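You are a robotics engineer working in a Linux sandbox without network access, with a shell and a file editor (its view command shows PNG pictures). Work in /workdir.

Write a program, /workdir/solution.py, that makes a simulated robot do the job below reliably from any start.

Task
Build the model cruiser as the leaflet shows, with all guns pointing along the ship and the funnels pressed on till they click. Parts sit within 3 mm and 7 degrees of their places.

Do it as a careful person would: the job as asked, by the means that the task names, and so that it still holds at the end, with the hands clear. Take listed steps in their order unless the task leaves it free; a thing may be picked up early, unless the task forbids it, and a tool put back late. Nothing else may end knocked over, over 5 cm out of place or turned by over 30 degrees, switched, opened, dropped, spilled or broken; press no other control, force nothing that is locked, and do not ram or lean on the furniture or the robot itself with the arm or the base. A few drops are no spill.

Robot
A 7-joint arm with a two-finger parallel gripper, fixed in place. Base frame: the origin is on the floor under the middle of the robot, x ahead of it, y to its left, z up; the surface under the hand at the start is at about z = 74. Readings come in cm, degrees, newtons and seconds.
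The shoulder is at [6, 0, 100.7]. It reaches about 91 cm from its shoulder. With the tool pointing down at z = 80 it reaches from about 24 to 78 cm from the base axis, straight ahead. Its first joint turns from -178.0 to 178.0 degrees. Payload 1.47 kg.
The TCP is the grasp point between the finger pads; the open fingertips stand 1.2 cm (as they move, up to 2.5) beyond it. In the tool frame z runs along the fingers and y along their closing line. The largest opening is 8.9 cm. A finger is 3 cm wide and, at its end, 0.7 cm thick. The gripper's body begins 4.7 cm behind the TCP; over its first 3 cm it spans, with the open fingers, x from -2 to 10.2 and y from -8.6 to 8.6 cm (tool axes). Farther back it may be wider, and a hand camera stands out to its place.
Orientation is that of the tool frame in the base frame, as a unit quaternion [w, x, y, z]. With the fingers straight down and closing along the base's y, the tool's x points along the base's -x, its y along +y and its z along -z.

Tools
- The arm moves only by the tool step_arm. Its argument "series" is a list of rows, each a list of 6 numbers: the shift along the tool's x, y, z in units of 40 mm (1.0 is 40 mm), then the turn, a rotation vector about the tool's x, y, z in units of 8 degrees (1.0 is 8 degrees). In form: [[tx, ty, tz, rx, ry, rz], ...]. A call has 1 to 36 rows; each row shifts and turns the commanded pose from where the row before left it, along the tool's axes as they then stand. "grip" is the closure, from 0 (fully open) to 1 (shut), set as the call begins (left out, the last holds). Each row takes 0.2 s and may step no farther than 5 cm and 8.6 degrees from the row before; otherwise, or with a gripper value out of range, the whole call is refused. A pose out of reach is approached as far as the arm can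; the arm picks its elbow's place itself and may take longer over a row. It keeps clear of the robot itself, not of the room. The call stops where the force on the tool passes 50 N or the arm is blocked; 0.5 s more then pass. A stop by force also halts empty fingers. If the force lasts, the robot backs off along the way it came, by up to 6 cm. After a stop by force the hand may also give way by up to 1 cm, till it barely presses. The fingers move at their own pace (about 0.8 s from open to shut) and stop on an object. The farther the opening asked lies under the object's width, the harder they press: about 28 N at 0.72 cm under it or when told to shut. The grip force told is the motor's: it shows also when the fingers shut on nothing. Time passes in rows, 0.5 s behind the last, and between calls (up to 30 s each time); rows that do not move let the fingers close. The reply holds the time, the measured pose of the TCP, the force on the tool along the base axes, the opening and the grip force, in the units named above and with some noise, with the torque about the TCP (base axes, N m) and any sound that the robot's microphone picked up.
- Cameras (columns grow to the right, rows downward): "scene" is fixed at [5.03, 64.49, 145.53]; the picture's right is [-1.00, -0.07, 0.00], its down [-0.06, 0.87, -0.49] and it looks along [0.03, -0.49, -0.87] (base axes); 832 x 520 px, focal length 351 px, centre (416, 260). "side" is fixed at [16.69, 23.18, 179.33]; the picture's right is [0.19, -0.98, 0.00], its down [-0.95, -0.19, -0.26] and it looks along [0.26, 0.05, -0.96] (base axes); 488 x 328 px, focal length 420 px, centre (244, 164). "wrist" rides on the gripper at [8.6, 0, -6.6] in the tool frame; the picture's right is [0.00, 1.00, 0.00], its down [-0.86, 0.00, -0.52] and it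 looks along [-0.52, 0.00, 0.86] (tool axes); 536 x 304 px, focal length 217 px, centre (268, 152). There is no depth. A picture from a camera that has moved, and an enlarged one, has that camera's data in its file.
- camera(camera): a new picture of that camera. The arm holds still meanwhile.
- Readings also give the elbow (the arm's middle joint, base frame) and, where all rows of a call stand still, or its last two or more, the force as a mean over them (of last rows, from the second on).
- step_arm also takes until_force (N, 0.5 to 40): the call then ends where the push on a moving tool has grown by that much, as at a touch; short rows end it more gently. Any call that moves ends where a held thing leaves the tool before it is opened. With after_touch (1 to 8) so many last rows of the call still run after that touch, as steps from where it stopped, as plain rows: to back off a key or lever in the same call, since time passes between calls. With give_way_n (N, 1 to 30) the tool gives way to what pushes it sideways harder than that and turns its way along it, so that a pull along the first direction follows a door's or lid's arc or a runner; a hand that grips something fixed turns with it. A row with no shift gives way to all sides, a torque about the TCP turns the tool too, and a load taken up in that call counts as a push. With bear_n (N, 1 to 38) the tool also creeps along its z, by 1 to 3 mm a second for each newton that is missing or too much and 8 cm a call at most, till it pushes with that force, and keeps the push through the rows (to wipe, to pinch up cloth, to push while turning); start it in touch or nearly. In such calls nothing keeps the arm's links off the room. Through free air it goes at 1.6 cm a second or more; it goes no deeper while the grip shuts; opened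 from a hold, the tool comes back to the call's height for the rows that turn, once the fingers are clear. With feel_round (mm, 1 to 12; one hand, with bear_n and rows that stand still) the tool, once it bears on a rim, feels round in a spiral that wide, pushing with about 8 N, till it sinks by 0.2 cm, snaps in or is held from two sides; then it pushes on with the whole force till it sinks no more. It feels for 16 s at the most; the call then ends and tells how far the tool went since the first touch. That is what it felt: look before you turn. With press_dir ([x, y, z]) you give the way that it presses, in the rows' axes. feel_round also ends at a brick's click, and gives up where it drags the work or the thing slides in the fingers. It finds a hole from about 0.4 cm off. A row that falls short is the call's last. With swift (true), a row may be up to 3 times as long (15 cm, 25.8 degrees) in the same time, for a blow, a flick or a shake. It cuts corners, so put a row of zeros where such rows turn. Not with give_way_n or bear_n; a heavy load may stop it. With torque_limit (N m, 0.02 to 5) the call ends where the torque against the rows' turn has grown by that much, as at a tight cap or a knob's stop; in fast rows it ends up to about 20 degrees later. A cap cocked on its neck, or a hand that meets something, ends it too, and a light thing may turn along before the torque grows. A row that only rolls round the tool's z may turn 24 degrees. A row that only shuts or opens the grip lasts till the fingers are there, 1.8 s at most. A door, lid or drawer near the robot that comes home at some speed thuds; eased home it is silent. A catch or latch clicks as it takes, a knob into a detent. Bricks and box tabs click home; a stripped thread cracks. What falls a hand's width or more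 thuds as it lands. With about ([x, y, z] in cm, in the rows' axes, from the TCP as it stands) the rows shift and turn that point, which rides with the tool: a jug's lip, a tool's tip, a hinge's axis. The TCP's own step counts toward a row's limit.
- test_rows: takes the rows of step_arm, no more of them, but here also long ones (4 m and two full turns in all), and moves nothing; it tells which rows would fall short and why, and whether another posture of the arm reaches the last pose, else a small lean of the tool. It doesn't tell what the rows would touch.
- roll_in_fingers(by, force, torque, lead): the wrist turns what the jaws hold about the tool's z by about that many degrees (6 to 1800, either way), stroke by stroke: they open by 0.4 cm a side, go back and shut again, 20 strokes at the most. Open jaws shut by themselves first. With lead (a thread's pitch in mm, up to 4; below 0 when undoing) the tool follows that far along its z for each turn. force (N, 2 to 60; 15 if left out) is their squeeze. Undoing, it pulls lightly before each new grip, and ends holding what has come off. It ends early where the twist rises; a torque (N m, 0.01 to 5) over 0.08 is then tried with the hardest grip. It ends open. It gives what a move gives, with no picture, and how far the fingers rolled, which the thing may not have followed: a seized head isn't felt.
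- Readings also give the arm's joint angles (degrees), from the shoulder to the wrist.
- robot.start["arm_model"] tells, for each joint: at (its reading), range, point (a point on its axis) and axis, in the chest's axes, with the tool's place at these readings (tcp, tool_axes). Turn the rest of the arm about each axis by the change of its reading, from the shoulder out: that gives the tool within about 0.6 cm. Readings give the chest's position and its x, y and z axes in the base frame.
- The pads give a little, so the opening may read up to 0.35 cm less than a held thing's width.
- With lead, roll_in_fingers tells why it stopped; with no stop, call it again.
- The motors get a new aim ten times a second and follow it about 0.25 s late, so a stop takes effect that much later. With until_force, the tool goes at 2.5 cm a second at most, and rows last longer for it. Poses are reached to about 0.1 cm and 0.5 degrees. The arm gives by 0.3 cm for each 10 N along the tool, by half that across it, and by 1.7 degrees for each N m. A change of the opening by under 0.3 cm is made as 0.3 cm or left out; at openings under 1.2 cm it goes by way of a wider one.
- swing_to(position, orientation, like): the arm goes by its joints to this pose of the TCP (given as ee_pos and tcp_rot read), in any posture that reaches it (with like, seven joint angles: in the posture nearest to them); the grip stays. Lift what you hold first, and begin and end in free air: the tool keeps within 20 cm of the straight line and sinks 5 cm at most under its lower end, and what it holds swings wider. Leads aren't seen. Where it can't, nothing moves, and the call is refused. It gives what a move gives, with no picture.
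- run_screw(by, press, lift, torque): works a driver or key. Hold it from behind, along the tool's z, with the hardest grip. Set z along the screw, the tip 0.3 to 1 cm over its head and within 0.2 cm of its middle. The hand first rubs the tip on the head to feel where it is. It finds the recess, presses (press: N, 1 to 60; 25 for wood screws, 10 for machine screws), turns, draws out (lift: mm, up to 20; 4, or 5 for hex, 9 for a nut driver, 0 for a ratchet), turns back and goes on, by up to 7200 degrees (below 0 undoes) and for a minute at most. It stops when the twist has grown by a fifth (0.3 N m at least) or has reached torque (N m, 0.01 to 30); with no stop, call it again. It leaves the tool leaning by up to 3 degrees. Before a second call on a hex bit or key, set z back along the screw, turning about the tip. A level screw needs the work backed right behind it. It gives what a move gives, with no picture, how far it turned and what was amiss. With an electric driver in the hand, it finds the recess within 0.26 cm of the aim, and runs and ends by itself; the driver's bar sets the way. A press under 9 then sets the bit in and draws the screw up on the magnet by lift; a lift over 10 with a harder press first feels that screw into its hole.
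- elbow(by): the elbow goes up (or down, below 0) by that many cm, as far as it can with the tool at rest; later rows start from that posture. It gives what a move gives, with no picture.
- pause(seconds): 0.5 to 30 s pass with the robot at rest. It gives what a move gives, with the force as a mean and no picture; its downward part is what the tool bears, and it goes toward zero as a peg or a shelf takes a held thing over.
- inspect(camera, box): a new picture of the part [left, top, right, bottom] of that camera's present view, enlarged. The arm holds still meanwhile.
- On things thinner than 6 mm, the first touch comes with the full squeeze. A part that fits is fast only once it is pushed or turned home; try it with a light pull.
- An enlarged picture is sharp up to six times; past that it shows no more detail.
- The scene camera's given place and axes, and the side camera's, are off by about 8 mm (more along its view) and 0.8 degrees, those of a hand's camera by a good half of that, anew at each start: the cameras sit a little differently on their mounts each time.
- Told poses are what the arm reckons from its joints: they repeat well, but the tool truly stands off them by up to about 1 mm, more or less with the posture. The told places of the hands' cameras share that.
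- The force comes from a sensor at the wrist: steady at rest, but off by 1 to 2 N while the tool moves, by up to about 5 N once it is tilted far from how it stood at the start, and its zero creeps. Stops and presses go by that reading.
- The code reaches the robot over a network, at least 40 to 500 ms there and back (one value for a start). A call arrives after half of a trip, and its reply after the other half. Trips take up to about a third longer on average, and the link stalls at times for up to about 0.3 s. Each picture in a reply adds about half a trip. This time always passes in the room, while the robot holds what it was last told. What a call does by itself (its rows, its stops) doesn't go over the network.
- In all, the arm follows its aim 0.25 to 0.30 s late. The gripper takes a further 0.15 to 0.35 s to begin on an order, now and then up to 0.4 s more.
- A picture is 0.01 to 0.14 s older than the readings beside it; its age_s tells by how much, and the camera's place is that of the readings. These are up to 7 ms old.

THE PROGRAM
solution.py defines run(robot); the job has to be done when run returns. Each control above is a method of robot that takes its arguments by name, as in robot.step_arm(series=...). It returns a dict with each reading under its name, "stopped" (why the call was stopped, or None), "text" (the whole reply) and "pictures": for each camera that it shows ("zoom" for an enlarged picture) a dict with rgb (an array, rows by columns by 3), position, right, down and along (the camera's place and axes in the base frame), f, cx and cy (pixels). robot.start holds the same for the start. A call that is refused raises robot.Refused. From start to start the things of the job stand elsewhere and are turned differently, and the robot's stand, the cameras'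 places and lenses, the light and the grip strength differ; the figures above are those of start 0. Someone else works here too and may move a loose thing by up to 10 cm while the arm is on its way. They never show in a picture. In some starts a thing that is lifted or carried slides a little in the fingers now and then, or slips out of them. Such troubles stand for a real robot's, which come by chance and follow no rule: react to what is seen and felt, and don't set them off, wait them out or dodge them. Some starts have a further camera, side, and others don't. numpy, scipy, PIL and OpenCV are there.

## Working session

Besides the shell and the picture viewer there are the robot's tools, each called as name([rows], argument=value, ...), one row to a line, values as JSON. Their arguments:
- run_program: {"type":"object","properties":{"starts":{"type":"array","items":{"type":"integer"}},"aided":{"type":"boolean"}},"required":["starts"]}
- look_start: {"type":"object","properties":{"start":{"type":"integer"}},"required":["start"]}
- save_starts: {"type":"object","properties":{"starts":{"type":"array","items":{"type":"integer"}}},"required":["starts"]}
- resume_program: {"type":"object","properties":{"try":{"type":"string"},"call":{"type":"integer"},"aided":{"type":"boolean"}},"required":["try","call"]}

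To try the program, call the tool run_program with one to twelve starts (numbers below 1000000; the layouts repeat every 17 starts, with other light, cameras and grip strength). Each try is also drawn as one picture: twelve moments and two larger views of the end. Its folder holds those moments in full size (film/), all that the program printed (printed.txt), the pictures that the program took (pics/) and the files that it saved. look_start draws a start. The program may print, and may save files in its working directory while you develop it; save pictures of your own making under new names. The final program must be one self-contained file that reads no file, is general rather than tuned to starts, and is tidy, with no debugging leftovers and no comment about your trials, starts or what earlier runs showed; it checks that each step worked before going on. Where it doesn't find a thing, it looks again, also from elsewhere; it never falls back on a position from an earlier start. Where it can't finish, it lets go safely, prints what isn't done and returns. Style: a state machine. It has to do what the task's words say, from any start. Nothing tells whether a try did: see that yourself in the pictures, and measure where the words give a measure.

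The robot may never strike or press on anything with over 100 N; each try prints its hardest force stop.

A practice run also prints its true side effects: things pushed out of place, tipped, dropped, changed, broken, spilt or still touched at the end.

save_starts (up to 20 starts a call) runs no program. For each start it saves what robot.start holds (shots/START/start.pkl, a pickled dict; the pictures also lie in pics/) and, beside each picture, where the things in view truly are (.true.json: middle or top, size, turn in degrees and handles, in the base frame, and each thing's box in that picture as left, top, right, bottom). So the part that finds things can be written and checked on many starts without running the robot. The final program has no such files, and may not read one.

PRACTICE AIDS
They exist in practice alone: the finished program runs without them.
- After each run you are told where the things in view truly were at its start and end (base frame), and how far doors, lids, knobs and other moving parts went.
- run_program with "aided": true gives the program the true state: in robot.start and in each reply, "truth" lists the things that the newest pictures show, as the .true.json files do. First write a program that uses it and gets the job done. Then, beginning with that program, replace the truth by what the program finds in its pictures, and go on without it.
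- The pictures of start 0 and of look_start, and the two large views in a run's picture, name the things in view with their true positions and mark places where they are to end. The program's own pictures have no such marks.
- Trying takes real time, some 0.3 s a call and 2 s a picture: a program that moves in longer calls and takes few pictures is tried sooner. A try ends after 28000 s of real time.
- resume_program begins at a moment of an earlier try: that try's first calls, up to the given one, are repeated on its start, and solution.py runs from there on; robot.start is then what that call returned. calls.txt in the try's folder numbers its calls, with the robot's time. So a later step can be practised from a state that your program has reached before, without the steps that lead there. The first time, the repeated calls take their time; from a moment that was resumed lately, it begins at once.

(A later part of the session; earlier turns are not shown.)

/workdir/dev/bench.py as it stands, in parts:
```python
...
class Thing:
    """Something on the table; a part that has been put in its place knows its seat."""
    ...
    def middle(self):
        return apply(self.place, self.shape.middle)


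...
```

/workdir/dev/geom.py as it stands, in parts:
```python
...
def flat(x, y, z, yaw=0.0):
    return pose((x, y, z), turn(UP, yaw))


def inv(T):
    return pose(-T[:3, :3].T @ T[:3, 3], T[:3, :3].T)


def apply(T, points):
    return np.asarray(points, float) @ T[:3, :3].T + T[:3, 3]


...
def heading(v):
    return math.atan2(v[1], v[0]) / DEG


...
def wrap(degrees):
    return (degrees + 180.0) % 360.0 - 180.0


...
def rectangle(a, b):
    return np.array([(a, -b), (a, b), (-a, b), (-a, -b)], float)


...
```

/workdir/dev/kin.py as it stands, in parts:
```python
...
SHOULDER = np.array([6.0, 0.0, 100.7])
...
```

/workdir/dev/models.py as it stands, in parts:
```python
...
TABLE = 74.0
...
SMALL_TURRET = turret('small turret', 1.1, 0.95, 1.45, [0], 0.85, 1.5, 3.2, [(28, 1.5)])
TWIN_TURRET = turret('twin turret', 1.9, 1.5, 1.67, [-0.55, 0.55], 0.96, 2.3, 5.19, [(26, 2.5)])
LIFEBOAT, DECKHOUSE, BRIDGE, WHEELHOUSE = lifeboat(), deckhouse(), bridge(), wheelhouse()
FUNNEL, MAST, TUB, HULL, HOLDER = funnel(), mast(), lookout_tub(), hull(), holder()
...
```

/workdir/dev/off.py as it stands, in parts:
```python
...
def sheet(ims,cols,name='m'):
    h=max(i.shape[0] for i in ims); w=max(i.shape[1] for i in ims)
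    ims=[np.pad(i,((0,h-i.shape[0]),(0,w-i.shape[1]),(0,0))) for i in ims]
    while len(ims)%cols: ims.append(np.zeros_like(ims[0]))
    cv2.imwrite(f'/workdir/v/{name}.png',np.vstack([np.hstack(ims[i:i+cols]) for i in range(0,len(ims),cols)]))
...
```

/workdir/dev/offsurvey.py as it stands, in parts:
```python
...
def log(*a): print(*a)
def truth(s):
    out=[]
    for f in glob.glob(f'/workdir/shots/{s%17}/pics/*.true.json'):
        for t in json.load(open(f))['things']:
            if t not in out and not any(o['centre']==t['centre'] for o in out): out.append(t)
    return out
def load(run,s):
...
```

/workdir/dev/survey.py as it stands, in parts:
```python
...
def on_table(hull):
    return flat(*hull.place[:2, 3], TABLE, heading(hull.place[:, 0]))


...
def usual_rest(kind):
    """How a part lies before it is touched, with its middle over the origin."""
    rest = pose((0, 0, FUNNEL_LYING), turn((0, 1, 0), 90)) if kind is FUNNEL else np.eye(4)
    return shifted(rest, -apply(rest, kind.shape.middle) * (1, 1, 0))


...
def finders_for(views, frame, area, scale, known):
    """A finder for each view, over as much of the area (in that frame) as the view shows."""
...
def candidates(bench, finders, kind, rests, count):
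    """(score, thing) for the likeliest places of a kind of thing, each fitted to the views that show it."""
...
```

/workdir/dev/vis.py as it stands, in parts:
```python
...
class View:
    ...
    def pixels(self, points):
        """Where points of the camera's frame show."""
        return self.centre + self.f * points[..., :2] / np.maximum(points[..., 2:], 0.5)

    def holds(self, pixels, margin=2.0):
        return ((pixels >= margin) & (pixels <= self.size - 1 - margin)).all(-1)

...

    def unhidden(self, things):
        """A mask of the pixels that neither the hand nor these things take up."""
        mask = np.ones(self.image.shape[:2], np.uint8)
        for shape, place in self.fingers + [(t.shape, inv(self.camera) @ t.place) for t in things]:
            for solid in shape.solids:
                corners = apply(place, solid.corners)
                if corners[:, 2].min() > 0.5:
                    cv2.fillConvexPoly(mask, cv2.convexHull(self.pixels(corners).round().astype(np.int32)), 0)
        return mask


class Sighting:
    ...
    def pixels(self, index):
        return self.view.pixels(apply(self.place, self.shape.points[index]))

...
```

```bash
cd /workdir/dev && cat arm.py bench.py survey.py e2.py off.py offsurvey.py
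```

```text
# ---------------------------------------------------------------- moving

class Arm:
    """The robot's controls in terms of tool poses, with its latest readings."""

    def __init__(self, robot):
        self.robot, self.mount = robot, np.eye(4)
        self.take(robot.start)

    def take(self, reply):
        w, x, y, z = reply['tcp_rot']
        self.pose = pose(reply['ee_pos'], Rotation.from_quat([x, y, z, w]).as_matrix())
        self.opening, self.squeeze = reply['gripper_width'], reply['gripper_force']
        self.force, self.joints = np.array(reply['wrist_force']), np.array(reply['joint angles'])
        self.stopped, self.text = reply.get('stopped'), reply.get('text', '')
        log('   .', self.pose[:3, 3], 'w', self.opening, self.squeeze, 'F', self.force, 'j', self.joints.round(), self.stopped or '', sound(self.text))  #DEV
        return not self.stopped

    def follow(self, poses, **options):
        """Goes through the poses, one a row; False if the call was stopped."""
        for first in range(0, len(poses), 36):
            part = [self.pose] + list(poses[first:first + 36])
            rows = np.array([six_of(inv(a) @ b) for a, b in zip(part, part[1:])]) / (4, 4, 4, 8, 8, 8)
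            for half, most in ((rows[:, :3], 1.24), (rows[:, 3:], 1.07)):
                half /= np.maximum(np.linalg.norm(half, axis=1, keepdims=True) / most, 1)
            if not self.take(self.robot.step_arm(series=rows.tolist(), **options)):
                return False
        return True

    def straight(self, *goals, step=2.0, **options):
        poses, at = [], self.pose
        for goal in goals:
            move = six_of(inv(at) @ goal)
            n = 1 + int(max(np.linalg.norm(move[:3]) / step, np.linalg.norm(move[3:]) / 5))
            poses += [at @ nudge(move * (k + 1) / n) for k in range(n)]
            at = goal
        return self.follow(poses, **options)

    def shift(self, by, step=2.0, **options):
        """A plain shift in whole millimetres of the base's axes, which is as fine as the arm steps."""
        return self.straight(shifted(self.pose, np.round(by, 1)), step=step, **options)

    @staticmethod
    def closure(opening):
        return float(np.clip(1 - opening / WIDEST, 0, 1))

    def set_fingers(self, opening):
        self.take(self.robot.step_arm(series=[[0.0] * 6] * 2, grip=self.closure(opening)))

    def polar(self):
        values = polar(self.pose)
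        values[5] = wrap(values[5] + self.joints[6]) - self.joints[6]
        return values

    def straighten(self):
        """Brings the elbow back up where it has drifted aside; the hand has to be in free air."""
        posture = Posture(self.pose)
        if abs(self.joints[2]) > 15 and np.isfinite(posture.strain[0]):
            x, y, z, w = Rotation.from_matrix(self.pose[:3, :3]).as_quat()
            try:
                self.take(self.robot.swing_to(position=self.pose[:3, 3].tolist(), orientation=[w, x, y, z],
                                              like=posture.joints[0].tolist()))
            except self.robot.Refused:
                pass

    def look(self, point=None, width=None):
        """A wrist picture: the whole view, or about width cm of it round a point."""
        if point is None:
            return View(self.robot.camera(camera='wrist')['pictures']['wrist'], self.mount, self.opening)
        whole = self.robot.start['pictures']['wrist']
        size = np.array(whole['rgb'].shape[1::-1], float)
        x, y, z = apply(inv(self.pose @ CAMERA @ self.mount), point)
        half = size / 2 * np.clip(width * whole['f'] / max(z, 1) / size[0], 1 / 6, 1)
        middle = np.clip((whole['cx'], whole['cy']) + whole['f'] * np.array([x, y]) / max(z, 1), half, size - half)
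        reply = self.robot.inspect(camera='wrist', box=[*(middle - half).tolist(), *(middle + half).tolist()])
        return View(reply['pictures']['zoom'], self.mount, self.opening)


def joined(a, b):
    """Tool poses a row apart between two polar poses, drawn in where they would lie out of reach."""
    d = b - a
    length = np.linalg.norm([d[0] * DEG * max(a[1], b[1]), d[1], d[2]])
    turning = abs(d[0] + d[5]) + math.hypot(d[3], d[4]) + abs(d[0]) * DEG * math.hypot(*b[3:5])
    if length < 0.02 and turning < 0.1:
        return []
    n = 1 + int(max(length / 3.2, turning / 7.5))
    shares = np.unique(np.r_[0.4, 1:n, n - 0.4, n]) / n
    return [from_polar(values) for values in drawn_in(a + d * shares[:, None])]


def drawn_in(values):
    values = np.array(values, float).reshape(-1, 6)
    for _ in range(3):
        values[:, 1] -= 1.1 * (Posture([from_polar(v) for v in values]).stretch - FULL_STRETCH).clip(0)
    return values


# ---------------------------------------------------------------- the bench

class Thing:
    """Something on the table; a part that has been put in its place knows its seat."""

    def __init__(self, kind, place):
        self.kind, self.shape, self.place, self.seat = kind, kind.shape, place, None

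    @property
    def middle(self):
        return apply(self.place, self.shape.middle)


def obstacle(place, *solids):
    return Thing(Kind('obstacle', Shape(solids), [], 1, 0), place)


class Bench:
    """The things as they were last seen, and the room that they leave for the arm."""

    def __init__(self, things=()):
        self.things = list(things)

    def without(self, *things):
        return Bench(t for t in self.things if t not in things)

    def clearance(self, tool, opening, load=None, within=1.5):
        """The least gap round the hand, its load (a shape and its pose in the hand) and the arm."""
        bodies = [(hand(opening), tool)] + ([(load[0], tool @ load[1])] if load else [])
        least = min([within] + [apply(place, shape.corners)[:, 2].min() - TABLE for shape, place in bodies])
        if not self.things:
            return least
        middles = np.array([t.middle for t in self.things])
        radii = np.array([t.shape.radius for t in self.things])
        for shape, place in bodies:
            local = apply(inv(place), middles)
            apart = np.linalg.norm(local - local.clip(shape.low, shape.high), axis=1) - radii
            for k in np.argsort(apart):
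                if least <= 0 or apart[k] > least:
                    break
                least = gap_between(shape, place, self.things[k].shape, self.things[k].place, least)
        return least

    def arm_clear(self, tools):
        """Whether the wrist and the forearm keep off the table and all things, for each tool pose."""
        arm = Posture(tools)
        shares = np.linspace(0, 0.8, 7)[:, None, None]
        balls = np.concatenate([[arm.flange], arm.wrist + shares * (arm.elbow - arm.wrist)])
        lowest = balls[..., 2].min(0) - LINK_RADIUS
        clear = lowest > TABLE + 2
        for thing in self.things:
            if thing.middle[2] + thing.shape.radius > lowest.min():
                local = apply(inv(thing.place), balls.reshape(-1, 3))
                gaps = np.min([solid.gap(local) for solid in thing.shape.solids], 0)
                clear &= gaps.reshape(len(balls), -1).min(0) > LINK_RADIUS
        return clear

    def route(self, start, goal, opening, load=None):
        """Tool poses from one polar pose to another: up, across as low as is safe, and down."""
        def clear(poses, margin):
            return not poses or (self.arm_clear(poses).all() and
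                                 all(self.clearance(T, opening, load, margin) >= margin for T in poses))

        ends = [self.clearance(from_polar(end), opening, load) for end in (start, goal)]
        short = np.abs(goal - start) @ (1, 1, 0, 0.2, 0.2, 0.2) < 5
        for lift in (0, 1.5, 3, 5, 7.5, 10, 13, 17, 22, 28):
            for inward in (0, 8) if lift > 3 else (0,):
                high = np.array([start, goal]) - (0, inward, 0, 0, 0, 0)
                high[:, 2] = max(start[2], goal[2]) + lift
                high = drawn_in(high)
                legs = joined(start, high[0]), joined(*high), joined(high[1], goal)
                margins = min(0.8 * ends[0] - 0.05, 0.6), min(0.8 * min(ends), 1.5) if short else 1.5, min(0.8 * ends[1], 0.6)
                if all(clear(legs[k], margins[k]) for k in (1, 2, 0)):
                    return legs[0] + legs[1] + legs[2]
        return None

    def in_view(self, thing, tool, opening):
        """The share of a thing's edges that the hand's camera would have in sight from a tool pose."""
        camera = tool @ CAMERA
        points = thing.shape.points[thing.shape.visible(apply(inv(thing.place), camera[:3, 3]))]
        points = apply(thing.place, points[::1 + len(points) // 60])
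        seen = apply(inv(camera), points)
        shown = (np.abs(seen[:, :2]) < seen[:, 2:] * (1.15, 0.66)).all(1)
        for shape, place in [(hand(opening, False), tool)] + [(t.shape, t.place) for t in self.things if t is not thing]:
            shown &= ~shape.hides(apply(inv(place), camera[:3, 3]), apply(inv(place), points))
        return shown.mean()

    def viewpoint(self, point, distance, twist, lean, opening=WIDEST, thing=None):
        """A free tool pose whose camera looks at the point, as near to this twist and lean as may be."""
        poses, costs = [], []
        for a, b in itertools.product(range(-165, 166, 15), (-15, 0, 10, 20, 30)):
            T = hand_pose((0, 0, 0), heading(point - SHOULDER) + 180 + a, b)
            camera = T @ CAMERA
            poses.append(shifted(T, point - distance * unit(camera[:3, 2] - 0.15 * camera[:3, 1]) - camera[:3, 3]))
            costs.append(abs(a - twist) / 30 + abs(b - lean) / 10)
        costs = costs + Posture(poses).strain + np.where(self.arm_clear(poses), 0, np.inf)
        for k in np.argsort(costs)[:np.isfinite(costs).sum()]:
            if self.clearance(poses[k], opening) >= 1.5 and (not thing or self.in_view(thing, poses[k], opening) > 0.7):
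                return poses[k]
        return None

    def fit(self, thing, views, spread, reaches):
        """Fits a thing to the views; spread is (sideways, up, tilt, turn). The fit's place is its pose."""
        others = [t for t in self.things if t is not thing]
        place, pivot = thing.place, thing.middle
        sideways, up, tilt, spin = spread
        fit = Fit(lambda values: [view.sighting(thing.shape, moved(place, pivot, values), others) for view in views],
                  (sideways, sideways, up, tilt, tilt, spin), reaches)
        fit.place = moved(place, pivot, fit.values)
        return fit


# ---------------------------------------------------------------- finding things

WORK_AREA = np.array([(-42.0, -38.0), (46.0, 20.0)])  # about the hull, in its axes
ON_TABLE = (0.3, 0.02, 0.02, 5.0)  # how far a thing that stands on the table may be off: see Bench.fit


def on_table(hull):
    return flat(*hull.place[:2, 3], TABLE, heading(hull.place[:, 0]))


def find_hull(view):
    """(score, pose) of what looks most like the hull, anywhere before the robot."""
    finder = Finder(view, np.eye(4), (-30, -105), (120, 105), 2.0)
    return max(finder.best(HULL.shape, pose((0, 0, TABLE + DECK)), range(0, 360, 3), 1), default=(0.0, None),
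               key=lambda found: found[0])


def calibrate(hull, views):
    """The match, the hull's pose and the camera's true seat on the hand, from views of the hull from all round."""
    def model(values):
        place, mount = hull.place @ flat(*values[:4]), nudge(values[4:])
        return [Sighting(v, hull.shape, inv(v.told @ mount) @ place, v.fingers) for v in views]

    def misfit(values):
        errors = [(s.pixels(index) - pixels).ravel() / 40 for s, (index, pixels) in zip(model(values), singly)]
        return np.concatenate(errors + [0.2 * values / spread])

    spread, singly = np.array((1, 1, 0.05, 1, 0.5, 0.5, 0.7, 0.5, 0.5, 0.5)), []
    for view in views:
        finder = Finder(view, on_table(hull), (-32, -10), (32, 10), 4.0)
        hits = finder.best(HULL.shape, pose((0, 0, DECK)), (-1.5, 0, 1.5), 1, 3.0)
        fit = Bench().fit(Thing(HULL, hits[0][1] if hits else hull.place), [view], (0.3, 0.7, 0.7, 1), (0.5, 0.3, 0.2))
        singly.append(view.sighting(hull.shape, fit.place).samples()[:2])
    start = optimize.least_squares(misfit, 0 * spread, loss='soft_l1', f_scale=0.05).x
    fit = Fit(model, spread, (0.25, 0.15, 0.08, 0.06), start)
    return fit.match, hull.place @ flat(*fit.values[:4]), nudge(fit.values[4:])


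def straight_rim(mask, places):
    """The ends of the longest straight piece among the first marked cells of a mask's columns."""
    mask = ndimage.binary_opening(mask, np.ones((2, 4)))
    columns = np.flatnonzero(mask.sum(0) > 3)
    points = places[mask.argmax(0)[columns], columns]
    best = points[:0]
    for a, b in itertools.combinations(points[::3], 2):
        if np.linalg.norm(b - a) > 6:
            close = points[np.abs((points - a) @ (unit(b - a)[::-1] * (1, -1))) < 0.5]
            best = close if len(close) > len(best) else best
    if len(best) < 20:
        return None
    middle = best.mean(0)
    along = np.linalg.svd(best - middle)[2][0]
    return middle + np.outer((best[[0, -1]] - middle) @ along, along)


def find_surroundings(view, hull):
    """Obstacles for the leaflet behind the hull and the other kit beside it, and the green mat's free places."""
    def colour_on_hull(points):
        return np.median(view.colours(view.pixels(apply(inv(view.camera) @ hull.place, points))), axis=0) + 1

    frame, obstacles = on_table(hull), []
    places = np.stack(np.meshgrid(np.arange(-50, 70, 0.5), np.arange(-42, 40, 0.5), 0.0), -1)[:, :, 0]
    pixels = view.pixels(apply(inv(view.camera) @ frame, places))
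    shown = cv2.remap(view.unhidden([hull]), pixels.astype(np.float32), None, cv2.INTER_NEAREST) > 0
    red, green, blue = np.moveaxis(view.colours(pixels) + 1, -1, 0)
    x, y, places = places[..., 0], places[..., 1], places[..., :2]
    white = colour_on_hull(np.concatenate([np.c_[circle(1.0) + (at, 0), np.full(24, 0.4)] for at in (-17.6, 17.6)]))
    wood = colour_on_hull(np.c_[circle(2.5) * (2, 1), np.zeros(24)])

    paper = (blue / red > (white[2] / white[0] + wood[2] / wood[0]) / 2) & (green > 0.55 * wood[1]) & (red > 0.8 * green)
    ends = straight_rim(shown & paper & (y > 7) & (np.abs(x) < 40), places)
    if ends is not None:
        half = np.linalg.norm(ends[1] - ends[0]) / 2 + 1.5
        layers = [(rectangle(half, 12 - front / 2) + (0, 12 + front / 2), z) for front, z in ((-0.7, 0), (13, 27))]
        obstacles.append(obstacle(frame @ flat(*ends.mean(0), 0, heading(ends[1] - ends[0])), Solid(layers, seen=False)))

    before = shown & (np.abs(x) < 22) & (np.abs(y + 15) < 8)
    blueness = blue / green / np.median((blue / green)[before])
    other_mat = shown & (blueness > 1.45) & (red < green) & (x > 20)
    ends = straight_rim(other_mat.T, places.transpose(1, 0, 2))
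    if ends is not None:
        edge = frame @ flat(*ends[1], 0, heading(ends[1] - ends[0]) - 90)
        obstacles.append(obstacle(edge, box((4, -38, 0), (12, 0, 2.8)), box((11, -42, 0), (35, 4, 14)),
                                  box((7, 4, 0), (35, 30, 28))))
    mat = ndimage.binary_closing(shown & (green > 1.1 * red) & (blueness < 1.25), iterations=6)
    return obstacles, apply(frame, np.c_[places.reshape(-1, 2), 0 * x.ravel()][
        (ndimage.binary_erosion(mat, iterations=6) & (x % 2 == 0) & (y % 2 == 0)).ravel()])


def usual_rest(kind):
    """How a part lies before it is touched, with its middle over the origin."""
    rest = pose((0, 0, FUNNEL_LYING), turn((0, 1, 0), 90)) if kind is FUNNEL else np.eye(4)
    return shifted(rest, -apply(rest, kind.shape.middle) * (1, 1, 0))


def turns_for(kind, rest):
    """Yaws that are close enough for no edge of the thing to slip between them."""
    upright = rest[2, 2] > 0.99
    radius = np.linalg.norm(apply(rest, kind.shape.corners)[:, :2], axis=1).max()
    span = 360 / kind.folds if upright else 360
    return np.linspace(0, span, int(math.ceil(span * radius / 28)), endpoint=False)


def finders_for(views, frame, area, scale, known):
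    """A finder for each view, over as much of the area (in that frame) as the view shows."""
    finders = []
    grid = np.stack(np.meshgrid(*np.linspace(*area, 60).T, 0.0), -1).reshape(-1, 3)
    for view in views:
        points = apply(inv(view.camera) @ frame, grid)
        shown = grid[view.holds(view.pixels(points)) & (points[:, 2] > 2), :2]
        if len(shown) > 20:
            finders.append(Finder(view, frame, shown.min(0) - 2, shown.max(0) + 2, scale, known))
    return finders


def candidates(bench, finders, kind, rests, count):
    """(score, thing) for the likeliest places of a kind of thing, each fitted to the views that show it."""
    found = [hit for finder in finders for rest in rests
             for hit in finder.best(kind.shape, rest, turns_for(kind, rest), count + 1)]
    places = []
    for _, place in sorted(found, key=lambda hit: -hit[0]):
        if len(places) < count and all(np.abs(apply(place, kind.shape.middle) - apply(p, kind.shape.middle)).max() > 0.7
                                       or angle(place[2, :3], p[2, :3]) > 20 for p in places):
            places.append(place)
    result = []
    for place in places:
        thing = Thing(kind, place)
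        views = [f.view for f in finders if f.view.holds(f.view.pixels(apply(inv(f.view.camera), thing.middle)), -40)]
        fits = []
        for half_turn in (0, 180) if kind.folds == 1 or kind is FUNNEL else (0,):
            fits.append(bench.fit(Thing(kind, moved(place, thing.middle, (0, 0, 0, 0, 0, half_turn))), views,
                                  ON_TABLE, (0.4, 0.25)))
        fit = max(fits, key=lambda f: f.match)
        thing.place = fit.place
        result.append((fit.match, thing, fit, views))
    return result


def run(robot):
    arm = Arm(robot); t0=time.time(); bench = Bench()
    def go(T):
        P = bench.route(arm.polar(), polar(T), arm.opening); arm.follow(P); log('want', T[:3,3], Posture(T).joints.round(), Posture(T).strain, Posture(T).stretch)
    G = []
    for n, p in robot.start['pictures'].items():
        G += Finder(View(p, opening=8.8 if n == 'wrist' else None), np.eye(4), (-30, -100), (120, 110), 2.0).best(HULL.shape, pose((0, 0, TABLE + DECK)), range(0, 360, 3), 1)
    H = max(G, key=lambda g: g[0])[1]
    go(bench.viewpoint(H[:3, 3] - (0, 0, DECK), 46, 0, 20)); arm.straighten()
    v = arm.look()
    sc, H = Finder(v, np.eye(4), (-30, -100), (120, 110), 2.0).best(HULL.shape, pose((0, 0, TABLE + DECK)), range(0, 360, 3), 1)[0]
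    hull = Thing(HULL, H); bench.things.append(hull)
    F = bench.fit(hull, [v], (1, .01, .01, 2), [1.2, .6, .4]); H = hull.place = F.place; log(sc, F.match, six_of(H))
    for x, y in ((-20, 0), (-20, -20), (2, -20), (24, -20), (24, 0), (2, 0)):
        p = apply(H, (x, y, -DECK))
        go(bench.viewpoint(p, 41, wrap(heading(H[:, 1]) - heading(p - SHOULDER)), 20)); arm.look(p, 51)
    arm.straighten()
    for x, tw in ((-13, -110), (13, -110), (13, 110), (-13, 110)):
        p = apply(H, (x, 0, 0))
        go(bench.viewpoint(p, 24, tw, 0)); arm.look(p, 28)
# offline helpers
import json,glob,sys,pickle
def _load(*names):
    for n in names: exec(compile(open(f'/workdir/dev/{n}.py').read(),n,'exec'),globals())
_load('head','geom')
np.set_printoptions(precision=3,suppress=True,linewidth=170)
def pic(f):
    c=json.load(open(f[:-3]+'json')); c={k:(np.array(v) if isinstance(v,list) else v) for k,v in c.items()}
    c['rgb']=cv2.imread(f)[:,:,::-1].copy(); c['file']=f; return c
def ortho(R):
    u,_,v=np.linalg.svd(R); return u@v
def campose(c): return pose(c['position'],ortho(np.c_[c['right'],c['down'],c['along']]))
def rect(c,T,mount,xr,yr,s=40,grid=1.0,gamma=0.7):
    a,b=np.meshgrid(np.arange(xr[0],xr[1],1/s),np.arange(yr[1],yr[0],-1/s))
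    P=apply(inv(campose(c)@mount)@T,np.stack([a,b,0*a],-1))
    u=c['cx']+c['f']*P[...,0]/P[...,2]-.5; v=c['cy']+c['f']*P[...,1]/P[...,2]-.5
    o=cv2.remap(c['rgb'][:,:,::-1].copy(),u.astype('f4'),v.astype('f4'),cv2.INTER_CUBIC)
    o=(255*(o/255.)**gamma).astype('u1')
    if grid:
        for x in np.arange(np.ceil(xr[0]/grid),xr[1]/grid)*grid:
            for y in np.arange(np.ceil(yr[0]/grid),yr[1]/grid)*grid:
                cv2.circle(o,(int(round((x-xr[0])*s)),int(round((yr[1]-y)*s))),1,(0,0,255) if x*y==0 else (255,0,0),-1)
    return o
_load('models','kin','vis')
def draw(s,k=1,crop=True,gamma=0.7):
    im=(255*(s.view.image[:,:,::-1].clip(0,255)/255.)**gamma).astype('u1'); im=cv2.resize(im,None,fx=k,fy=k,interpolation=cv2.INTER_CUBIC)
    i,px,*_=s.samples()
    for u,v in (px+.5)*k-.5: 
        if 0<=int(round(v))<im.shape[0] and 0<=int(round(u))<im.shape[1]: cv2.circle(im,(int(round(u*8)),int(round(v*8))),5,(255,0,255),-1,cv2.LINE_AA,3)
    return im
def sheet(ims,cols,name='m'):
    h=max(i.shape[0] for i in ims); w=max(i.shape[1] for i in ims)
    ims=[np.pad(i,((0,h-i.shape[0]),(0,w-i.shape[1]),(0,0))) for i in ims]
    while len(ims)%cols: ims.append(np.zeros_like(ims[0]))
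    cv2.imwrite(f'/workdir/v/{name}.png',np.vstack([np.hstack(ims[i:i+cols]) for i in range(0,len(ims),cols)]))
def zooms(run): return [pic(f) for f in sorted(glob.glob(f'/workdir/runs/{run}*/pics/*zoom.png'))]
exec(open('/workdir/dev/off.py').read())
_load('bench','survey')
import time,os
def log(*a): print(*a)
def truth(s):
    out=[]
    for f in glob.glob(f'/workdir/shots/{s%17}/pics/*.true.json'):
        for t in json.load(open(f))['things']:
            if t not in out and not any(o['centre']==t['centre'] for o in out): out.append(t)
    return out
def load(run,s):
    fs=[f for f in sorted(glob.glob(f'/workdir/runs/{run}_start{s}/pics/*.png')) if '/000_' not in f][:11]
    P=[pic(f) for f in fs]; V=[View(p,opening=8.88) for p in P]
    sc,H=find_hull(V[0]); hull=Thing(HULL,H); bench=Bench([hull])
    hull.place=bench.fit(hull,V[:1],(1,.01,.01,2),(1.2,.6,.4)).place
    fit,hull.place,M=calibrate(hull,[V[i] for i in (1,5,6,7,8,9,10)])
    V=[View(p,M,8.88) for p in P]
    return bench,hull,V,fit
```

View /workdir/start0/pics/000_scene.png

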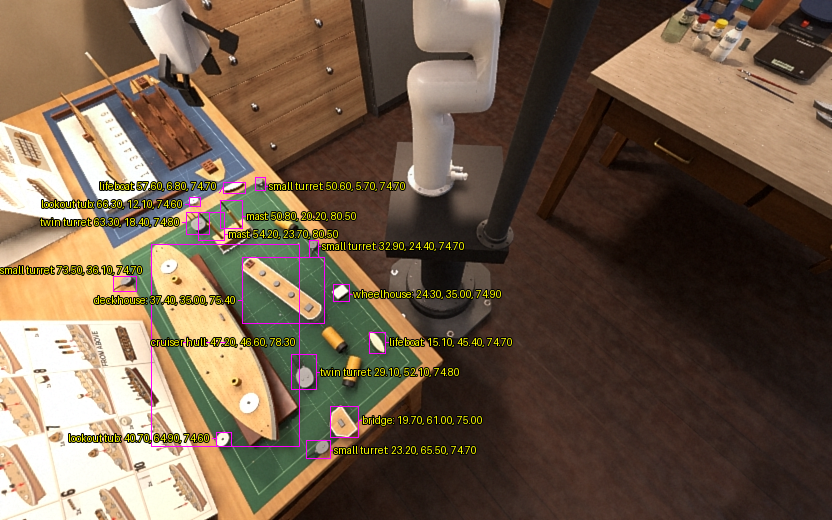

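```bash
cd /workdir && cat dev/e3.py; ls runs/013_start17 runs/013_start17/pics | head -60; python3 -c "
import json
t=json.load(open('shots/0/pics/000_scene.true.json'))
print(t.keys())
for x in t['things']: print(x)
"; ls shots/0/pics
```

```text
def run(robot):
    arm = Arm(robot)
    def go(T):
        a = polar(arm.pose); a[5] = -arm.joints[6] + wrap(a[5] + arm.joints[6]); b = polar(T)
        m = a.copy(); m[2] = max(a[2], b[2])
        arm.follow([from_polar(v) for v in joined(a, m, b)])
    T = from_polar([45, 64, 96, 0, 0, 90]); go(T)
    def do(rows, **k):
        r = robot.step_arm(series=(np.array(rows, float) / (4,4,4,8,8,8)).tolist(), **k); arm.take(r); log('X', np.sum(rows, 0), '->', six_of(inv(T) @ arm.pose), arm.joints)
    for i in range(6): do([[.23,0,0,0,0,0]])
    for i in range(6): do([[0,-.23,0,0,0,0]])
    for i in range(5): do([[.4,0,0,0,0,0],[-.38,0,0,0,0,0]])
    for i in range(4): do([[0,0,0,0,0,1.3]])
    for i in range(4): do([[0,0,-.5,0,0,0],[.02,0,.5,0,0,0]])
    for i in range(6): do([[0.02,0,0,0,0,0]], until_force=6)
    for i in range(6): do([[0.02,0,0,0,0,0]], give_way_n=20)
runs/013_start17:
calls.txt
film
film.png
log.txt
pics
printed.txt
solution.py

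runs/013_start17/pics:
000_scene.json
000_scene.png
000_side.json
000_side.png
000_wrist.json
000_wrist.png
003_wrist.json
003_wrist.png
005_zoom.json
005_zoom.png
008_zoom.json
008_zoom.png
010_zoom.json
010_zoom.png
013_zoom.json
013_zoom.png
015_zoom.json
015_zoom.png
018_zoom.json
018_zoom.png
022_zoom.json
022_zoom.png
024_zoom.json
024_zoom.png
027_zoom.json
027_zoom.png
029_zoom.json
029_zoom.png
dict_keys(['time_s', 'things'])
{'name': 'cruiser hull', 'centre': [47.2, 46.6, 78.3], 'size': [50.0, 10.0, 8.6], 'yaw': -45.0, 'tilt': 0, 'foot_top_z': [74.0, 82.6], 'box': [151, 244, 299, 446]}
{'name': 'small turret', 'centre': [23.2, 65.5, 74.7], 'size': [4.3, 1.9, 1.5], 'yaw': -143.0, 'tilt': 0, 'foot_top_z': [74.0, 75.5], 'box': [306, 440, 330, 458]}
{'name': 'small turret', 'centre': [32.9, 24.4, 74.7], 'size': [4.3, 1.9, 1.5], 'yaw': -87.0, 'tilt': 0, 'foot_top_z': [74.0, 75.5], 'box': [309, 240, 318, 257]}
{'name': 'small turret', 'centre': [73.5, 36.1, 74.7], 'size': [4.3, 1.9, 1.5], 'yaw': -130.0, 'tilt': 0, 'foot_top_z': [74.0, 75.5], 'box': [113, 276, 136, 291]}
{'name': 'small turret', 'centre': [50.6, 5.7, 74.7], 'size': [4.3, 1.9, 1.5], 'yaw': -49.0, 'tilt': 0, 'foot_top_z': [74.0, 75.5], 'box': [255, 177, 265, 190]}
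{'name': 'twin turret', 'centre': [29.1, 52.1, 74.8], 'size': [7.1, 3.0, 1.7], 'yaw': 128.0, 'tilt': 0, 'foot_top_z': [74.0, 75.7], 'box': [291, 354, 316, 389]}
{'name': 'lifeboat', 'centre': [15.1, 45.4, 74.7], 'size': [5.3, 1.6, 1.5], 'yaw': 131.0, 'tilt': 0, 'foot_top_z': [74.0, 75.5], 'box': [369, 332, 385, 353]}
{'name': 'twin turret', 'centre': [63.3, 18.4, 74.8], 'size': [7.1, 3.0, 1.7], 'yaw': 140.0, 'tilt': 0, 'foot_top_z': [74.0, 75.7], 'box': [186, 212, 209, 234]}
{'name': 'lifeboat', 'centre': [57.6, 6.8, 74.7], 'size': [5.3, 1.6, 1.5], 'yaw': 34.0, 'tilt': 0, 'foot_top_z': [74.0, 75.5], 'box': [223, 182, 245, 193]}
{'name': 'deckhouse', 'centre': [37.4, 35.0, 75.4], 'size': [22.3, 3.9, 2.8], 'yaw': -31.0, 'tilt': 0, 'foot_top_z': [74.0, 76.8], 'box': [242, 257, 324, 323]}
{'name': 'bridge', 'centre': [19.7, 61.0, 75.0], 'size': [3.5, 5.2, 2.1], 'yaw': -136.0, 'tilt': 0, 'foot_top_z': [74.0, 76.1], 'box': [330, 406, 358, 437]}
{'name': 'wheelhouse', 'centre': [24.3, 35.0, 74.9], 'size': [2.1, 2.7, 1.7], 'yaw': 135.0, 'tilt': 0, 'foot_top_z': [74.0, 75.7], 'box': [333, 284, 349, 301]}
{'name': 'mast', 'centre': [50.8, 20.2, 80.5], 'size': [0.7, 0.7, 12.2], 'yaw': -44.0, 'tilt': 0, 'foot_top_z': [74.4, 86.6], 'box': [220, 200, 242, 228]}
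{'name': 'lookout tub', 'centre': [66.3, 12.1, 74.6], 'size': [2.2, 2.2, 1.3], 'yaw': 41.0, 'tilt': 0, 'foot_top_z': [74.0, 75.3], 'box': [189, 197, 200, 206]}
{'name': 'mast', 'centre': [54.2, 23.7, 80.5], 'size': [0.7, 0.7, 12.2], 'yaw': -44.0, 'tilt': 0, 'foot_top_z': [74.4, 86.6], 'box': [198, 212, 224, 240]}
{'name': 'lookout tub', 'centre': [40.7, 64.9, 74.6], 'size': [2.2, 2.2, 1.3], 'yaw': -130.0, 'tilt': 0, 'foot_top_z': [74.0, 75.3], 'box': [216, 432, 231, 446]}
000_scene.json
000_scene.png
000_scene.true.json
000_side.json
000_side.png
000_side.true.json
000_wrist.json
000_wrist.png
000_wrist.true.json
```

```bash
cd /workdir && cat > /tmp/t1.py <<'EOF'
exec(open('/workdir/dev/offsurvey.py').read())
s=int(sys.argv[1])
t0=time.time()
bench,hull,V,m=load('013',s)
print('cal',m,time.time()-t0)
T=truth(s)
frame=on_table(hull)
F=finders_for(V[1:7],frame,WORK_AREA,6.0,[hull])
print([f.size for f in F])
for kind,n in ((DECKHOUSE,1),(HOLDER,1),(TWIN_TURRET,2),(BRIDGE,1),(FUNNEL,3),(LIFEBOAT,2),(WHEELHOUSE,1),(SMALL_TURRET,4),(TUB,2)):
    t0=time.time()
    C=candidates(bench,F,kind,[usual_rest(kind)],n+3)
    print(kind.name,'%.1fs'%(time.time()-t0))
    for m,th,fit,views in sorted(C,key=lambda c:-c[0]):
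        d=min(T,key=lambda t:np.linalg.norm(np.array(t['centre'][:2])-th.middle[:2]))
        print('   %.2f'%m,np.round(fit.matches,2),'len %.0f'%fit.length,th.middle[:2].round(1),'%.0f'%heading(th.place[:,0]),'|',d['name'],'%.2f'%np.linalg.norm(np.array(d['centre'][:2])-th.middle[:2]),d['yaw'])
    if kind in (DECKHOUSE,HOLDER):
        bench.things.append(max(C,key=lambda c:c[0])[1])
        if kind is HOLDER: F=finders_for(V[1:7],frame,WORK_AREA,6.0,bench.things)
EOF
python3 /tmp/t1.py 17
```

```text
cal 0.9087594963889645 0.8985121250152588
[[220, 320], [189, 315], [210, 343], [216, 308], [196, 315], [196, 343]]
deckhouse 1.5s
   0.79 [0.72 0.82 0.79 0.82 0.73 0.7 ] len 483 [37.5 35. ] -31 | deckhouse 0.06 -31.0
   0.60 [0.73 0.68 0.61 0.62 0.5  0.5 ] len 502 [39.2 33.9] 149 | deckhouse 2.06 -31.0
   0.59 [0.73 0.59 0.56 0.64 0.6  0.56] len 456 [35.4 36.2] 149 | deckhouse 2.39 -31.0
   0.46 [0.67 0.49 0.51 0.37 0.4 ] len 494 [43.  31.6] 149 | deckhouse 6.50 -31.0
mast holder 0.4s
   0.83 [0.85 0.79 0.85 0.84] len 220 [52.6 21.9] -44 | mast 2.43 -44.0
   0.62 [0.   0.65 0.59 0.5  0.59] len 118 [31.5 38.4] 59 | deckhouse 6.80 -31.0
   0.51 [0.22 0.74 0.5  0.55 0.5  0.4 ] len 152 [41.5 32.5] 61 | deckhouse 4.81 -31.0
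   0.43 [0.31 0.53 0.45 0.38 0.36] len 176 [43.3 31.4] 61 | deckhouse 6.92 -31.0
twin turret 0.7s
   0.78 [0.78 0.78 0.91] len 77 [63.3 18.4] 140 | twin turret 0.06 140.0
   0.69 [0.74 0.7  0.65 0.69] len 143 [29.1 52.1] 129 | twin turret 0.02 128.0
   0.32 [0.32] len 40 [81.4 18.6] 41 | lookout tub 16.48 41.0
   0.31 [0.32 0.09] len 40 [58.5  9.1] 35 | lifeboat 2.51 34.0
   0.26 [0.35 0.18] len 74 [18.5 30.1] -62 | wheelhouse 7.60 135.0
bridge 0.4s
   0.73 [0.76 0.72] len 95 [19.7 61. ] -136 | bridge 0.02 -136.0
   0.34 [0.34 0.33] len 92 [41.3 18.4] -118 | mast 9.69 -44.0
   0.33 [0.   0.29 0.36 0.43] len 98 [24.5 45.6] -131 | twin turret 8.00 128.0
   0.26 [0.   0.24 0.28 0.  ] len 89 [23.8 44.8] 49 | lifeboat 8.75 131.0
funnel 0.7s
   0.89 [0.93 0.85] len 54 [40.6 18.1] -29 | small turret 9.95 -87.0
   0.86 [0.91 0.91 0.69 0.71] len 50 [19.2 51.7] -89 | lifeboat 7.48 131.0
   0.84 [0.   0.86 0.82 0.  ] len 57 [23.6 45.6] -41 | twin turret 8.47 128.0
   0.67 [0.   0.76 0.58 0.  ] len 55 [24.4 45. ] -41 | twin turret 8.54 128.0
   0.59 [0.62 0.57] len 55 [41.5 17.6] 154 | mast 9.64 -44.0
   0.53 [0.34 0.75 0.32 0.57] len 43 [19.1 50.6] 78 | lifeboat 6.58 131.0
lifeboat 0.1s
   0.93 [0.93] len 23 [57.7  6.8] 34 | lifeboat 0.09 34.0
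   0.86 [0.89 0.84] len 40 [15.1 45.4] -49 | lifeboat 0.01 131.0
   0.45 [0.24 0.49] len 27 [75.4 13.2] 42 | lookout tub 9.15 41.0
   0.44 [0.45] len 23 [78.8 16.5] 41 | lookout tub 13.27 41.0
   0.44 [0.44] len 23 [81.2 18.7] 45 | lookout tub 16.31 41.0
wheelhouse 0.1s
   0.82 [0.82 0.83] len 41 [24.4 35. ] -45 | wheelhouse 0.06 135.0
   0.57 [0.57 0.  ] len 20 [65.3  1.6] -42 | lifeboat 9.27 34.0
   0.50 [0.58 0.43] len 42 [16.  60.3] -45 | bridge 3.79 -136.0
   0.47 [0.29 0.66] len 41 [41.8 17.6] 61 | mast 9.35 -44.0
small turret 0.4s
   0.81 [0.8  0.95] len 18 [73.5 36.1] -129 | small turret 0.04 -130.0
   0.75 [0.   0.75] len 18 [50.7  5.6] -48 | small turret 0.09 -49.0
   0.74 [0.64 0.74 0.76] len 41 [32.9 24.4] -87 | small turret 0.04 -87.0
   0.57 [0.59 0.55] len 36 [39.8 65.5] -33 | lookout tub 1.07 -130.0
   0.55 [0.58 0.51] len 37 [41.3 64. ] 122 | lookout tub 1.06 -130.0
   0.54 [0.5  0.57] len 37 [65.5 11.4] 44 | lookout tub 1.07 41.0
   0.51 [0.51 0.52] len 38 [67. 13.] -134 | lookout tub 1.09 41.0
lookout tub 0.1s
   0.63 [0.63] len 17 [51.4  4.8] -46 | small turret 1.20 -49.0
   0.60 [0.58 0.84] len 19 [72.9 35.3] -45 | small turret 1.00 -130.0
   0.60 [0.59 0.6 ] len 35 [40.7 64.9] -45 | lookout tub 0.04 -130.0
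   0.58 [0.52 0.56 0.59] len 35 [32.9 23.3] -45 | small turret 1.11 -87.0
   0.54 [0.5  0.58] len 34 [66.3 12.1] -45 | lookout tub 0.04 41.0
```

```bash
cd /workdir && cat > /tmp/t2.py <<'EOF'
exec(open('/workdir/dev/offsurvey.py').read())
s=int(sys.argv[1])
fs=[f for f in sorted(glob.glob(f'/workdir/runs/013_start{s}/pics/*.png')) if '/000_' not in f][:7]
sheet([cv2.imread(f) for f in fs[1:7]],3)
# hull-frame coordinates of all parts in all layouts
import collections
A=[]
for s in range(17):
    T=truth(s); h=[t for t in T if t['name']=='cruiser hull'][0]
    H=flat(*h['centre'][:2],0,h['yaw'])
    for t in T:
        if t is not h: A.append((s,t['name'],*apply(inv(H),t['centre'])[:2].round(1)))
    print(s,len(T),h['centre'][:2],h['yaw'],round(np.hypot(h['centre'][0]-6,h['centre'][1])), 'bearing',round(heading(np.array(h['centre'])-SHOULDER)),'rel',round(wrap(h['yaw']+90-heading(np.array(h['centre'])-SHOULDER))))
P=np.array([a[2:] for a in A]); print(P.min(0),P.max(0))
im=np.full((600,1000,3),255,'u1')
for s,n,x,y in A: cv2.putText(im,n[0]+str(s),(int(450+x*10),int(200-y*10)),0,.33,(0,0,0))
cv2.rectangle(im,(200,150),(700,250),(0,0,255))
cv2.imwrite('/workdir/v/n.png',im)
EOF
python3 /tmp/t2.py 17
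```

```text
0 16 [47.2, 46.6] -45.0 62 bearing 49 rel -4
1 16 [46.4, 63.5] -48.0 75 bearing 58 rel -16
2 16 [55.2, 47.4] -44.0 68 bearing 44 rel 2
3 16 [51.3, 48.8] -45.0 67 bearing 47 rel -2
4 16 [47.1, 52.6] -45.0 67 bearing 52 rel -7
5 16 [51.3, 48.8] -45.0 67 bearing 47 rel -2
6 16 [51.9, 52.7] -47.0 70 bearing 49 rel -6
7 16 [51.3, 48.8] -45.0 67 bearing 47 rel -2
8 16 [55.8, 3.3] -90.0 50 bearing 4 rel -4
9 16 [44.2, 48.8] -45.0 62 bearing 52 rel -7
10 16 [49.6, 50.6] -46.0 67 bearing 49 rel -5
11 16 [47.8, 52.4] -45.0 67 bearing 51 rel -6
12 16 [54.8, 38.2] -45.0 62 bearing 38 rel 7
13 16 [44.2, 48.8] -45.0 62 bearing 52 rel -7
14 16 [51.3, 48.8] -45.0 67 bearing 47 rel -2
15 16 [50.6, 40.4] -49.0 60 bearing 42 rel -1
16 16 [47.8, 52.4] -45.0 67 bearing 51 rel -6
[-32.2 -31.5] [39.1 11.6]
```

View /workdir/v/m.png

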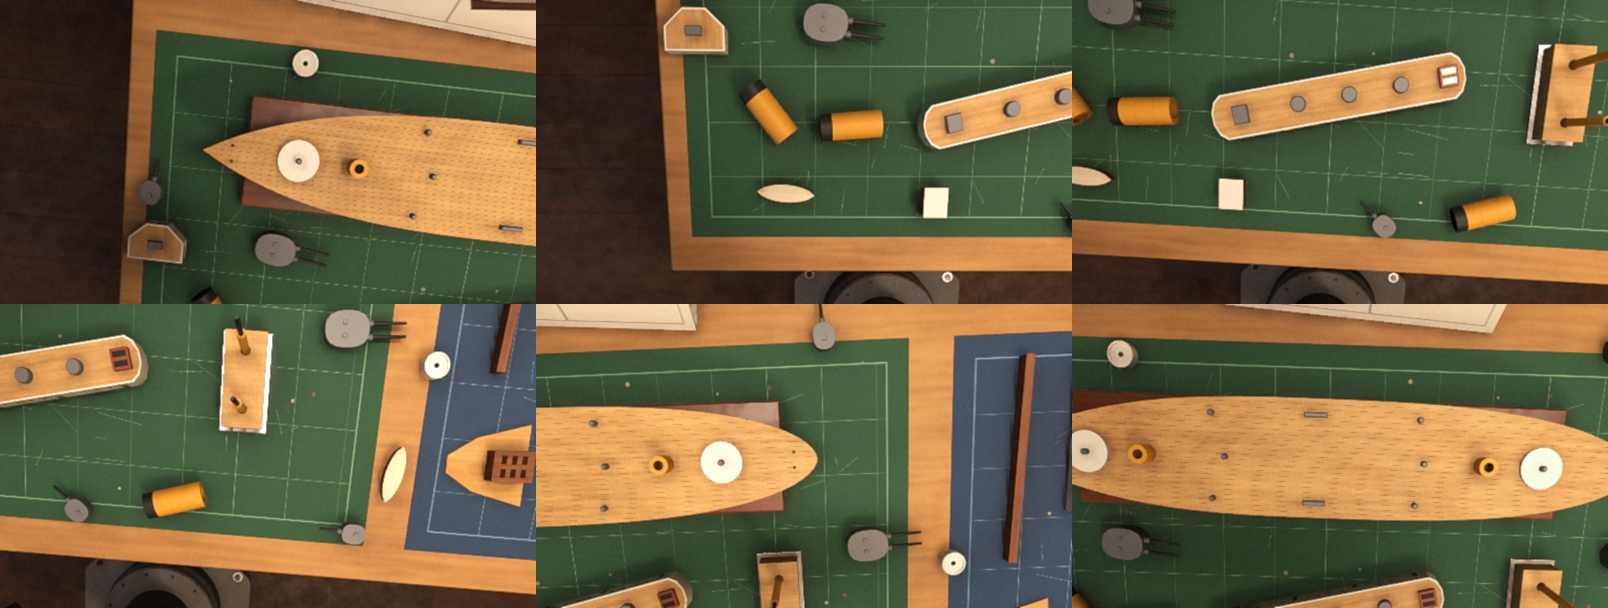

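View /workdir/v/n.png

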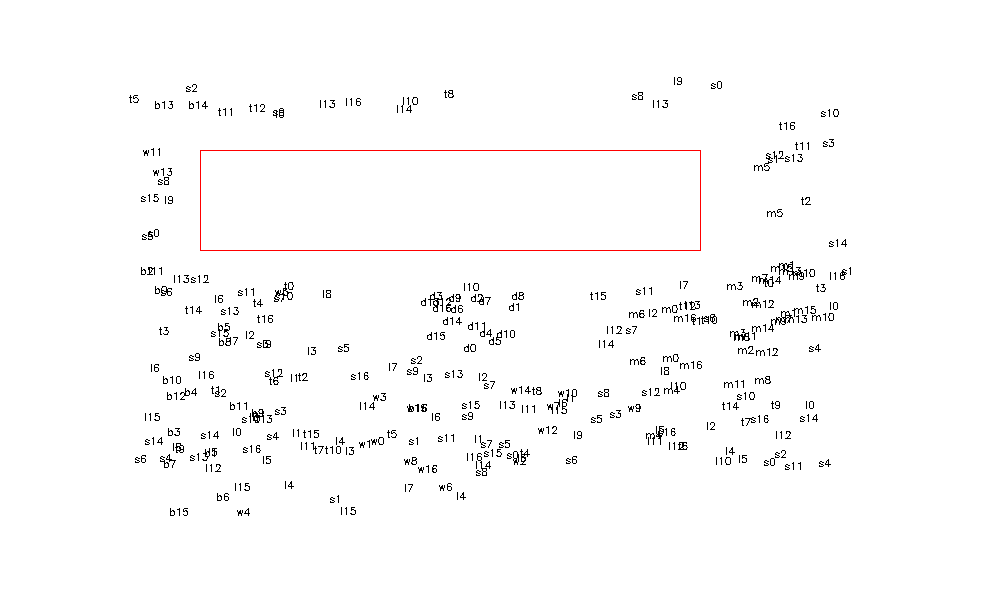

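```bash
cd /workdir && python3 - <<'EOF'
import re
s=open('dev/vis.py').read()
s=s.replace('''    def unhidden(self, things):
        """A mask of the pixels that neither the hand nor these things take up."""
        mask = np.ones(self.image.shape[:2], np.uint8)
        for shape, place in self.fingers + [(t.shape, inv(self.camera) @ t.place) for t in things]:
            for solid in shape.solids:
                corners = apply(place, solid.corners)
                if corners[:, 2].min() > 0.5:
                    cv2.fillConvexPoly(mask, cv2.convexHull(self.pixels(corners).round().astype(np.int32)), 0)
        return mask
''','''    def fill(self, canvas, corners, value):
        if corners[:, 2].min() > 0.5:
            cv2.fillConvexPoly(canvas, cv2.convexHull(self.pixels(corners).round().astype(np.int32)), value)

    def unhidden(self, things):
        """A mask of the pixels that neither the hand nor these things take up."""
        mask = np.ones(self.image.shape[:2], np.uint8)
        for shape, place in self.fingers + [(t.shape, inv(self.camera) @ t.place) for t in things]:
            for solid in shape.solids:
                self.fill(mask, apply(place, solid.corners), 0)
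        return mask

    def paints(self, thing):
        """For each paint of a thing that is in sight: its colour and the number of its pixels."""
        names = [None] + list({solid.paint for solid in thing.shape.solids} - {None})
        canvas, place = np.zeros(self.image.shape[:2], np.uint8), inv(self.camera) @ thing.place
        for solid in sorted(thing.shape.solids, key=lambda s: -apply(thing.place, s.corners)[:, 2].max(), reverse=True):
            self.fill(canvas, apply(place, solid.corners), names.index(solid.paint))
        canvas *= self.unhidden(())
        return {name: (np.median(self.image[canvas == k], axis=0) + 4, int((canvas == k).sum()))
                for k, name in enumerate(names) if k and (canvas == k).sum() > 8}
''')
s=s.replace("key=lambda s: -apply(thing.place, s.corners)[:, 2].max(), reverse=True)","key=lambda s: apply(thing.place, s.corners)[:, 2].max())")
open('dev/vis.py','w').write(s)
EOF
cat > /tmp/t3.py <<'EOF'
exec(open('/workdir/dev/offsurvey.py').read())
import collections
K={k.name:k for k in (DECKHOUSE,TWIN_TURRET,BRIDGE,LIFEBOAT,WHEELHOUSE,SMALL_TURRET,TUB)}
D=collections.defaultdict(list)
for s in range(17,26):
    bench,hull,V,m=load('013',s)
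    R=[v.paints(hull) for v in V[1:7]]
    W=[r['white'][0] for r in R if 'white' in r and r['white'][1]>300]
    Wd=[r['wood'][0] for r in R if 'wood' in r and r['wood'][1]>3000]
    print(s,'%.2f'%m,'white',np.round(W).tolist(),'wood',np.round(Wd).tolist())
    white=np.median(W,0)
    def rec(n,c):
        l=np.log(c/white); D[n].append((l.mean(),l[0]-l[1],l[2]-l[1]))
    for r in R:
        for p,(c,n) in r.items():
            if n>100: rec(('hull',p),c)
    for t in truth(s):
        if t['name'] in K:
            k=K[t['name']]; th=Thing(k,flat(*t['centre'][:2],TABLE,t['yaw'])@usual_rest(k))
            for v in V[1:7]:
                if v.holds(v.pixels(apply(inv(v.camera),th.middle)),25):
                    for p,(c,n) in v.paints(th).items():
                        if n>40: rec((k.name,p),c)
for n in sorted(D):
    a=np.array(D[n]); print(n,len(a),*['[%.2f %.2f %.2f]'%tuple(np.percentile(a[:,i],(2,50,98))) for i in range(3)])
EOF
python3 /tmp/t3.py
```

```text
17 0.91 white [[258.0, 232.0, 197.0], [258.0, 258.0, 231.0], [238.0, 212.0, 178.0]] wood [[229.0, 164.0, 97.0], [240.0, 174.0, 101.0], [226.0, 164.0, 97.0]]
18 0.91 white [[238.0, 203.0, 164.0], [258.0, 258.0, 223.0], [246.0, 208.0, 168.0]] wood [[210.0, 142.0, 80.0], [252.0, 175.0, 97.0], [237.0, 163.0, 92.0]]
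19 0.92 white [[233.0, 204.0, 172.0], [242.0, 233.0, 204.0], [221.0, 192.0, 161.0]] wood [[207.0, 146.0, 86.0], [215.0, 152.0, 87.0], [212.0, 150.0, 89.0]]
20 0.92 white [[251.0, 258.0, 249.0], [251.0, 258.0, 258.0], [238.0, 244.0, 225.0]] wood [[247.0, 198.0, 133.0], [251.0, 213.0, 145.0], [237.0, 197.0, 134.0]]
21 0.92 white [[245.0, 226.0, 193.0], [259.0, 258.0, 250.0], [240.0, 216.0, 181.0]] wood [[226.0, 165.0, 99.0], [253.0, 189.0, 112.0], [227.0, 168.0, 100.0]]
22 0.80 white [[241.0, 224.0, 198.0], [258.0, 258.0, 254.0], [243.0, 225.0, 197.0]] wood [[215.0, 163.0, 103.0], [247.0, 189.0, 117.0], [230.0, 175.0, 111.0]]
23 0.86 white [[259.0, 258.0, 223.0], [249.0, 253.0, 234.0], [256.0, 239.0, 204.0]] wood [[247.0, 183.0, 109.0], [241.0, 180.0, 106.0], [241.0, 180.0, 107.0]]
24 0.89 white [[222.0, 198.0, 173.0], [235.0, 222.0, 199.0], [229.0, 203.0, 176.0]] wood [[193.0, 138.0, 85.0], [203.0, 146.0, 87.0], [213.0, 153.0, 94.0]]
25 0.91 white [[246.0, 230.0, 202.0], [249.0, 250.0, 235.0], [207.0, 183.0, 159.0]] wood [[224.0, 165.0, 101.0], [239.0, 177.0, 107.0], [219.0, 162.0, 99.0]]
('bridge', 'grey') 10 [-1.27 -0.86 -0.65] [0.00 0.04 0.12] [-0.23 -0.11 -0.03]
('bridge', 'wood') 10 [-1.02 -0.59 -0.45] [0.22 0.26 0.31] [-0.42 -0.37 -0.33]
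('deckhouse', 'grey') 25 [-0.95 -0.57 -0.36] [-0.02 0.05 0.13] [-0.16 -0.04 0.05]
('deckhouse', 'wood') 25 [-0.69 -0.38 -0.23] [0.19 0.23 0.33] [-0.44 -0.36 -0.33]
('hull', 'grey') 27 [-0.73 -0.66 -0.53] [0.06 0.14 0.20] [-0.22 -0.15 -0.10]
('hull', 'white') 27 [-0.15 0.00 0.17] [-0.13 0.00 0.06] [-0.04 0.00 0.12]
('hull', 'wood') 28 [-0.98 -0.36 -0.23] [0.19 0.22 0.37] [-0.41 -0.36 -0.33]
('hull', 'yellow') 27 [-0.85 -0.58 -0.41] [0.20 0.27 0.36] [-0.72 -0.60 -0.46]
('lifeboat', 'brown') 25 [-2.15 -1.48 -0.10] [-0.20 0.06 0.37] [-0.56 -0.32 -0.09]
('lifeboat', 'white') 35 [-0.31 -0.04 0.09] [-0.06 0.03 0.10] [-0.14 -0.09 -0.07]
('lookout tub', 'white') 34 [-0.35 -0.05 0.13] [-0.08 0.00 0.08] [-0.05 -0.00 0.07]
('small turret', 'grey') 58 [-1.07 -0.54 -0.26] [-0.07 -0.01 0.06] [0.01 0.06 0.09]
('twin turret', 'grey') 31 [-0.98 -0.54 -0.28] [-0.04 0.00 0.07] [0.01 0.06 0.08]
('wheelhouse', 'brown') 19 [-2.29 -1.63 -0.42] [-0.36 0.03 0.42] [-0.51 -0.26 -0.06]
('wheelhouse', 'white') 19 [-0.16 0.01 0.14] [-0.09 -0.01 0.04] [-0.02 0.01 0.09]
```

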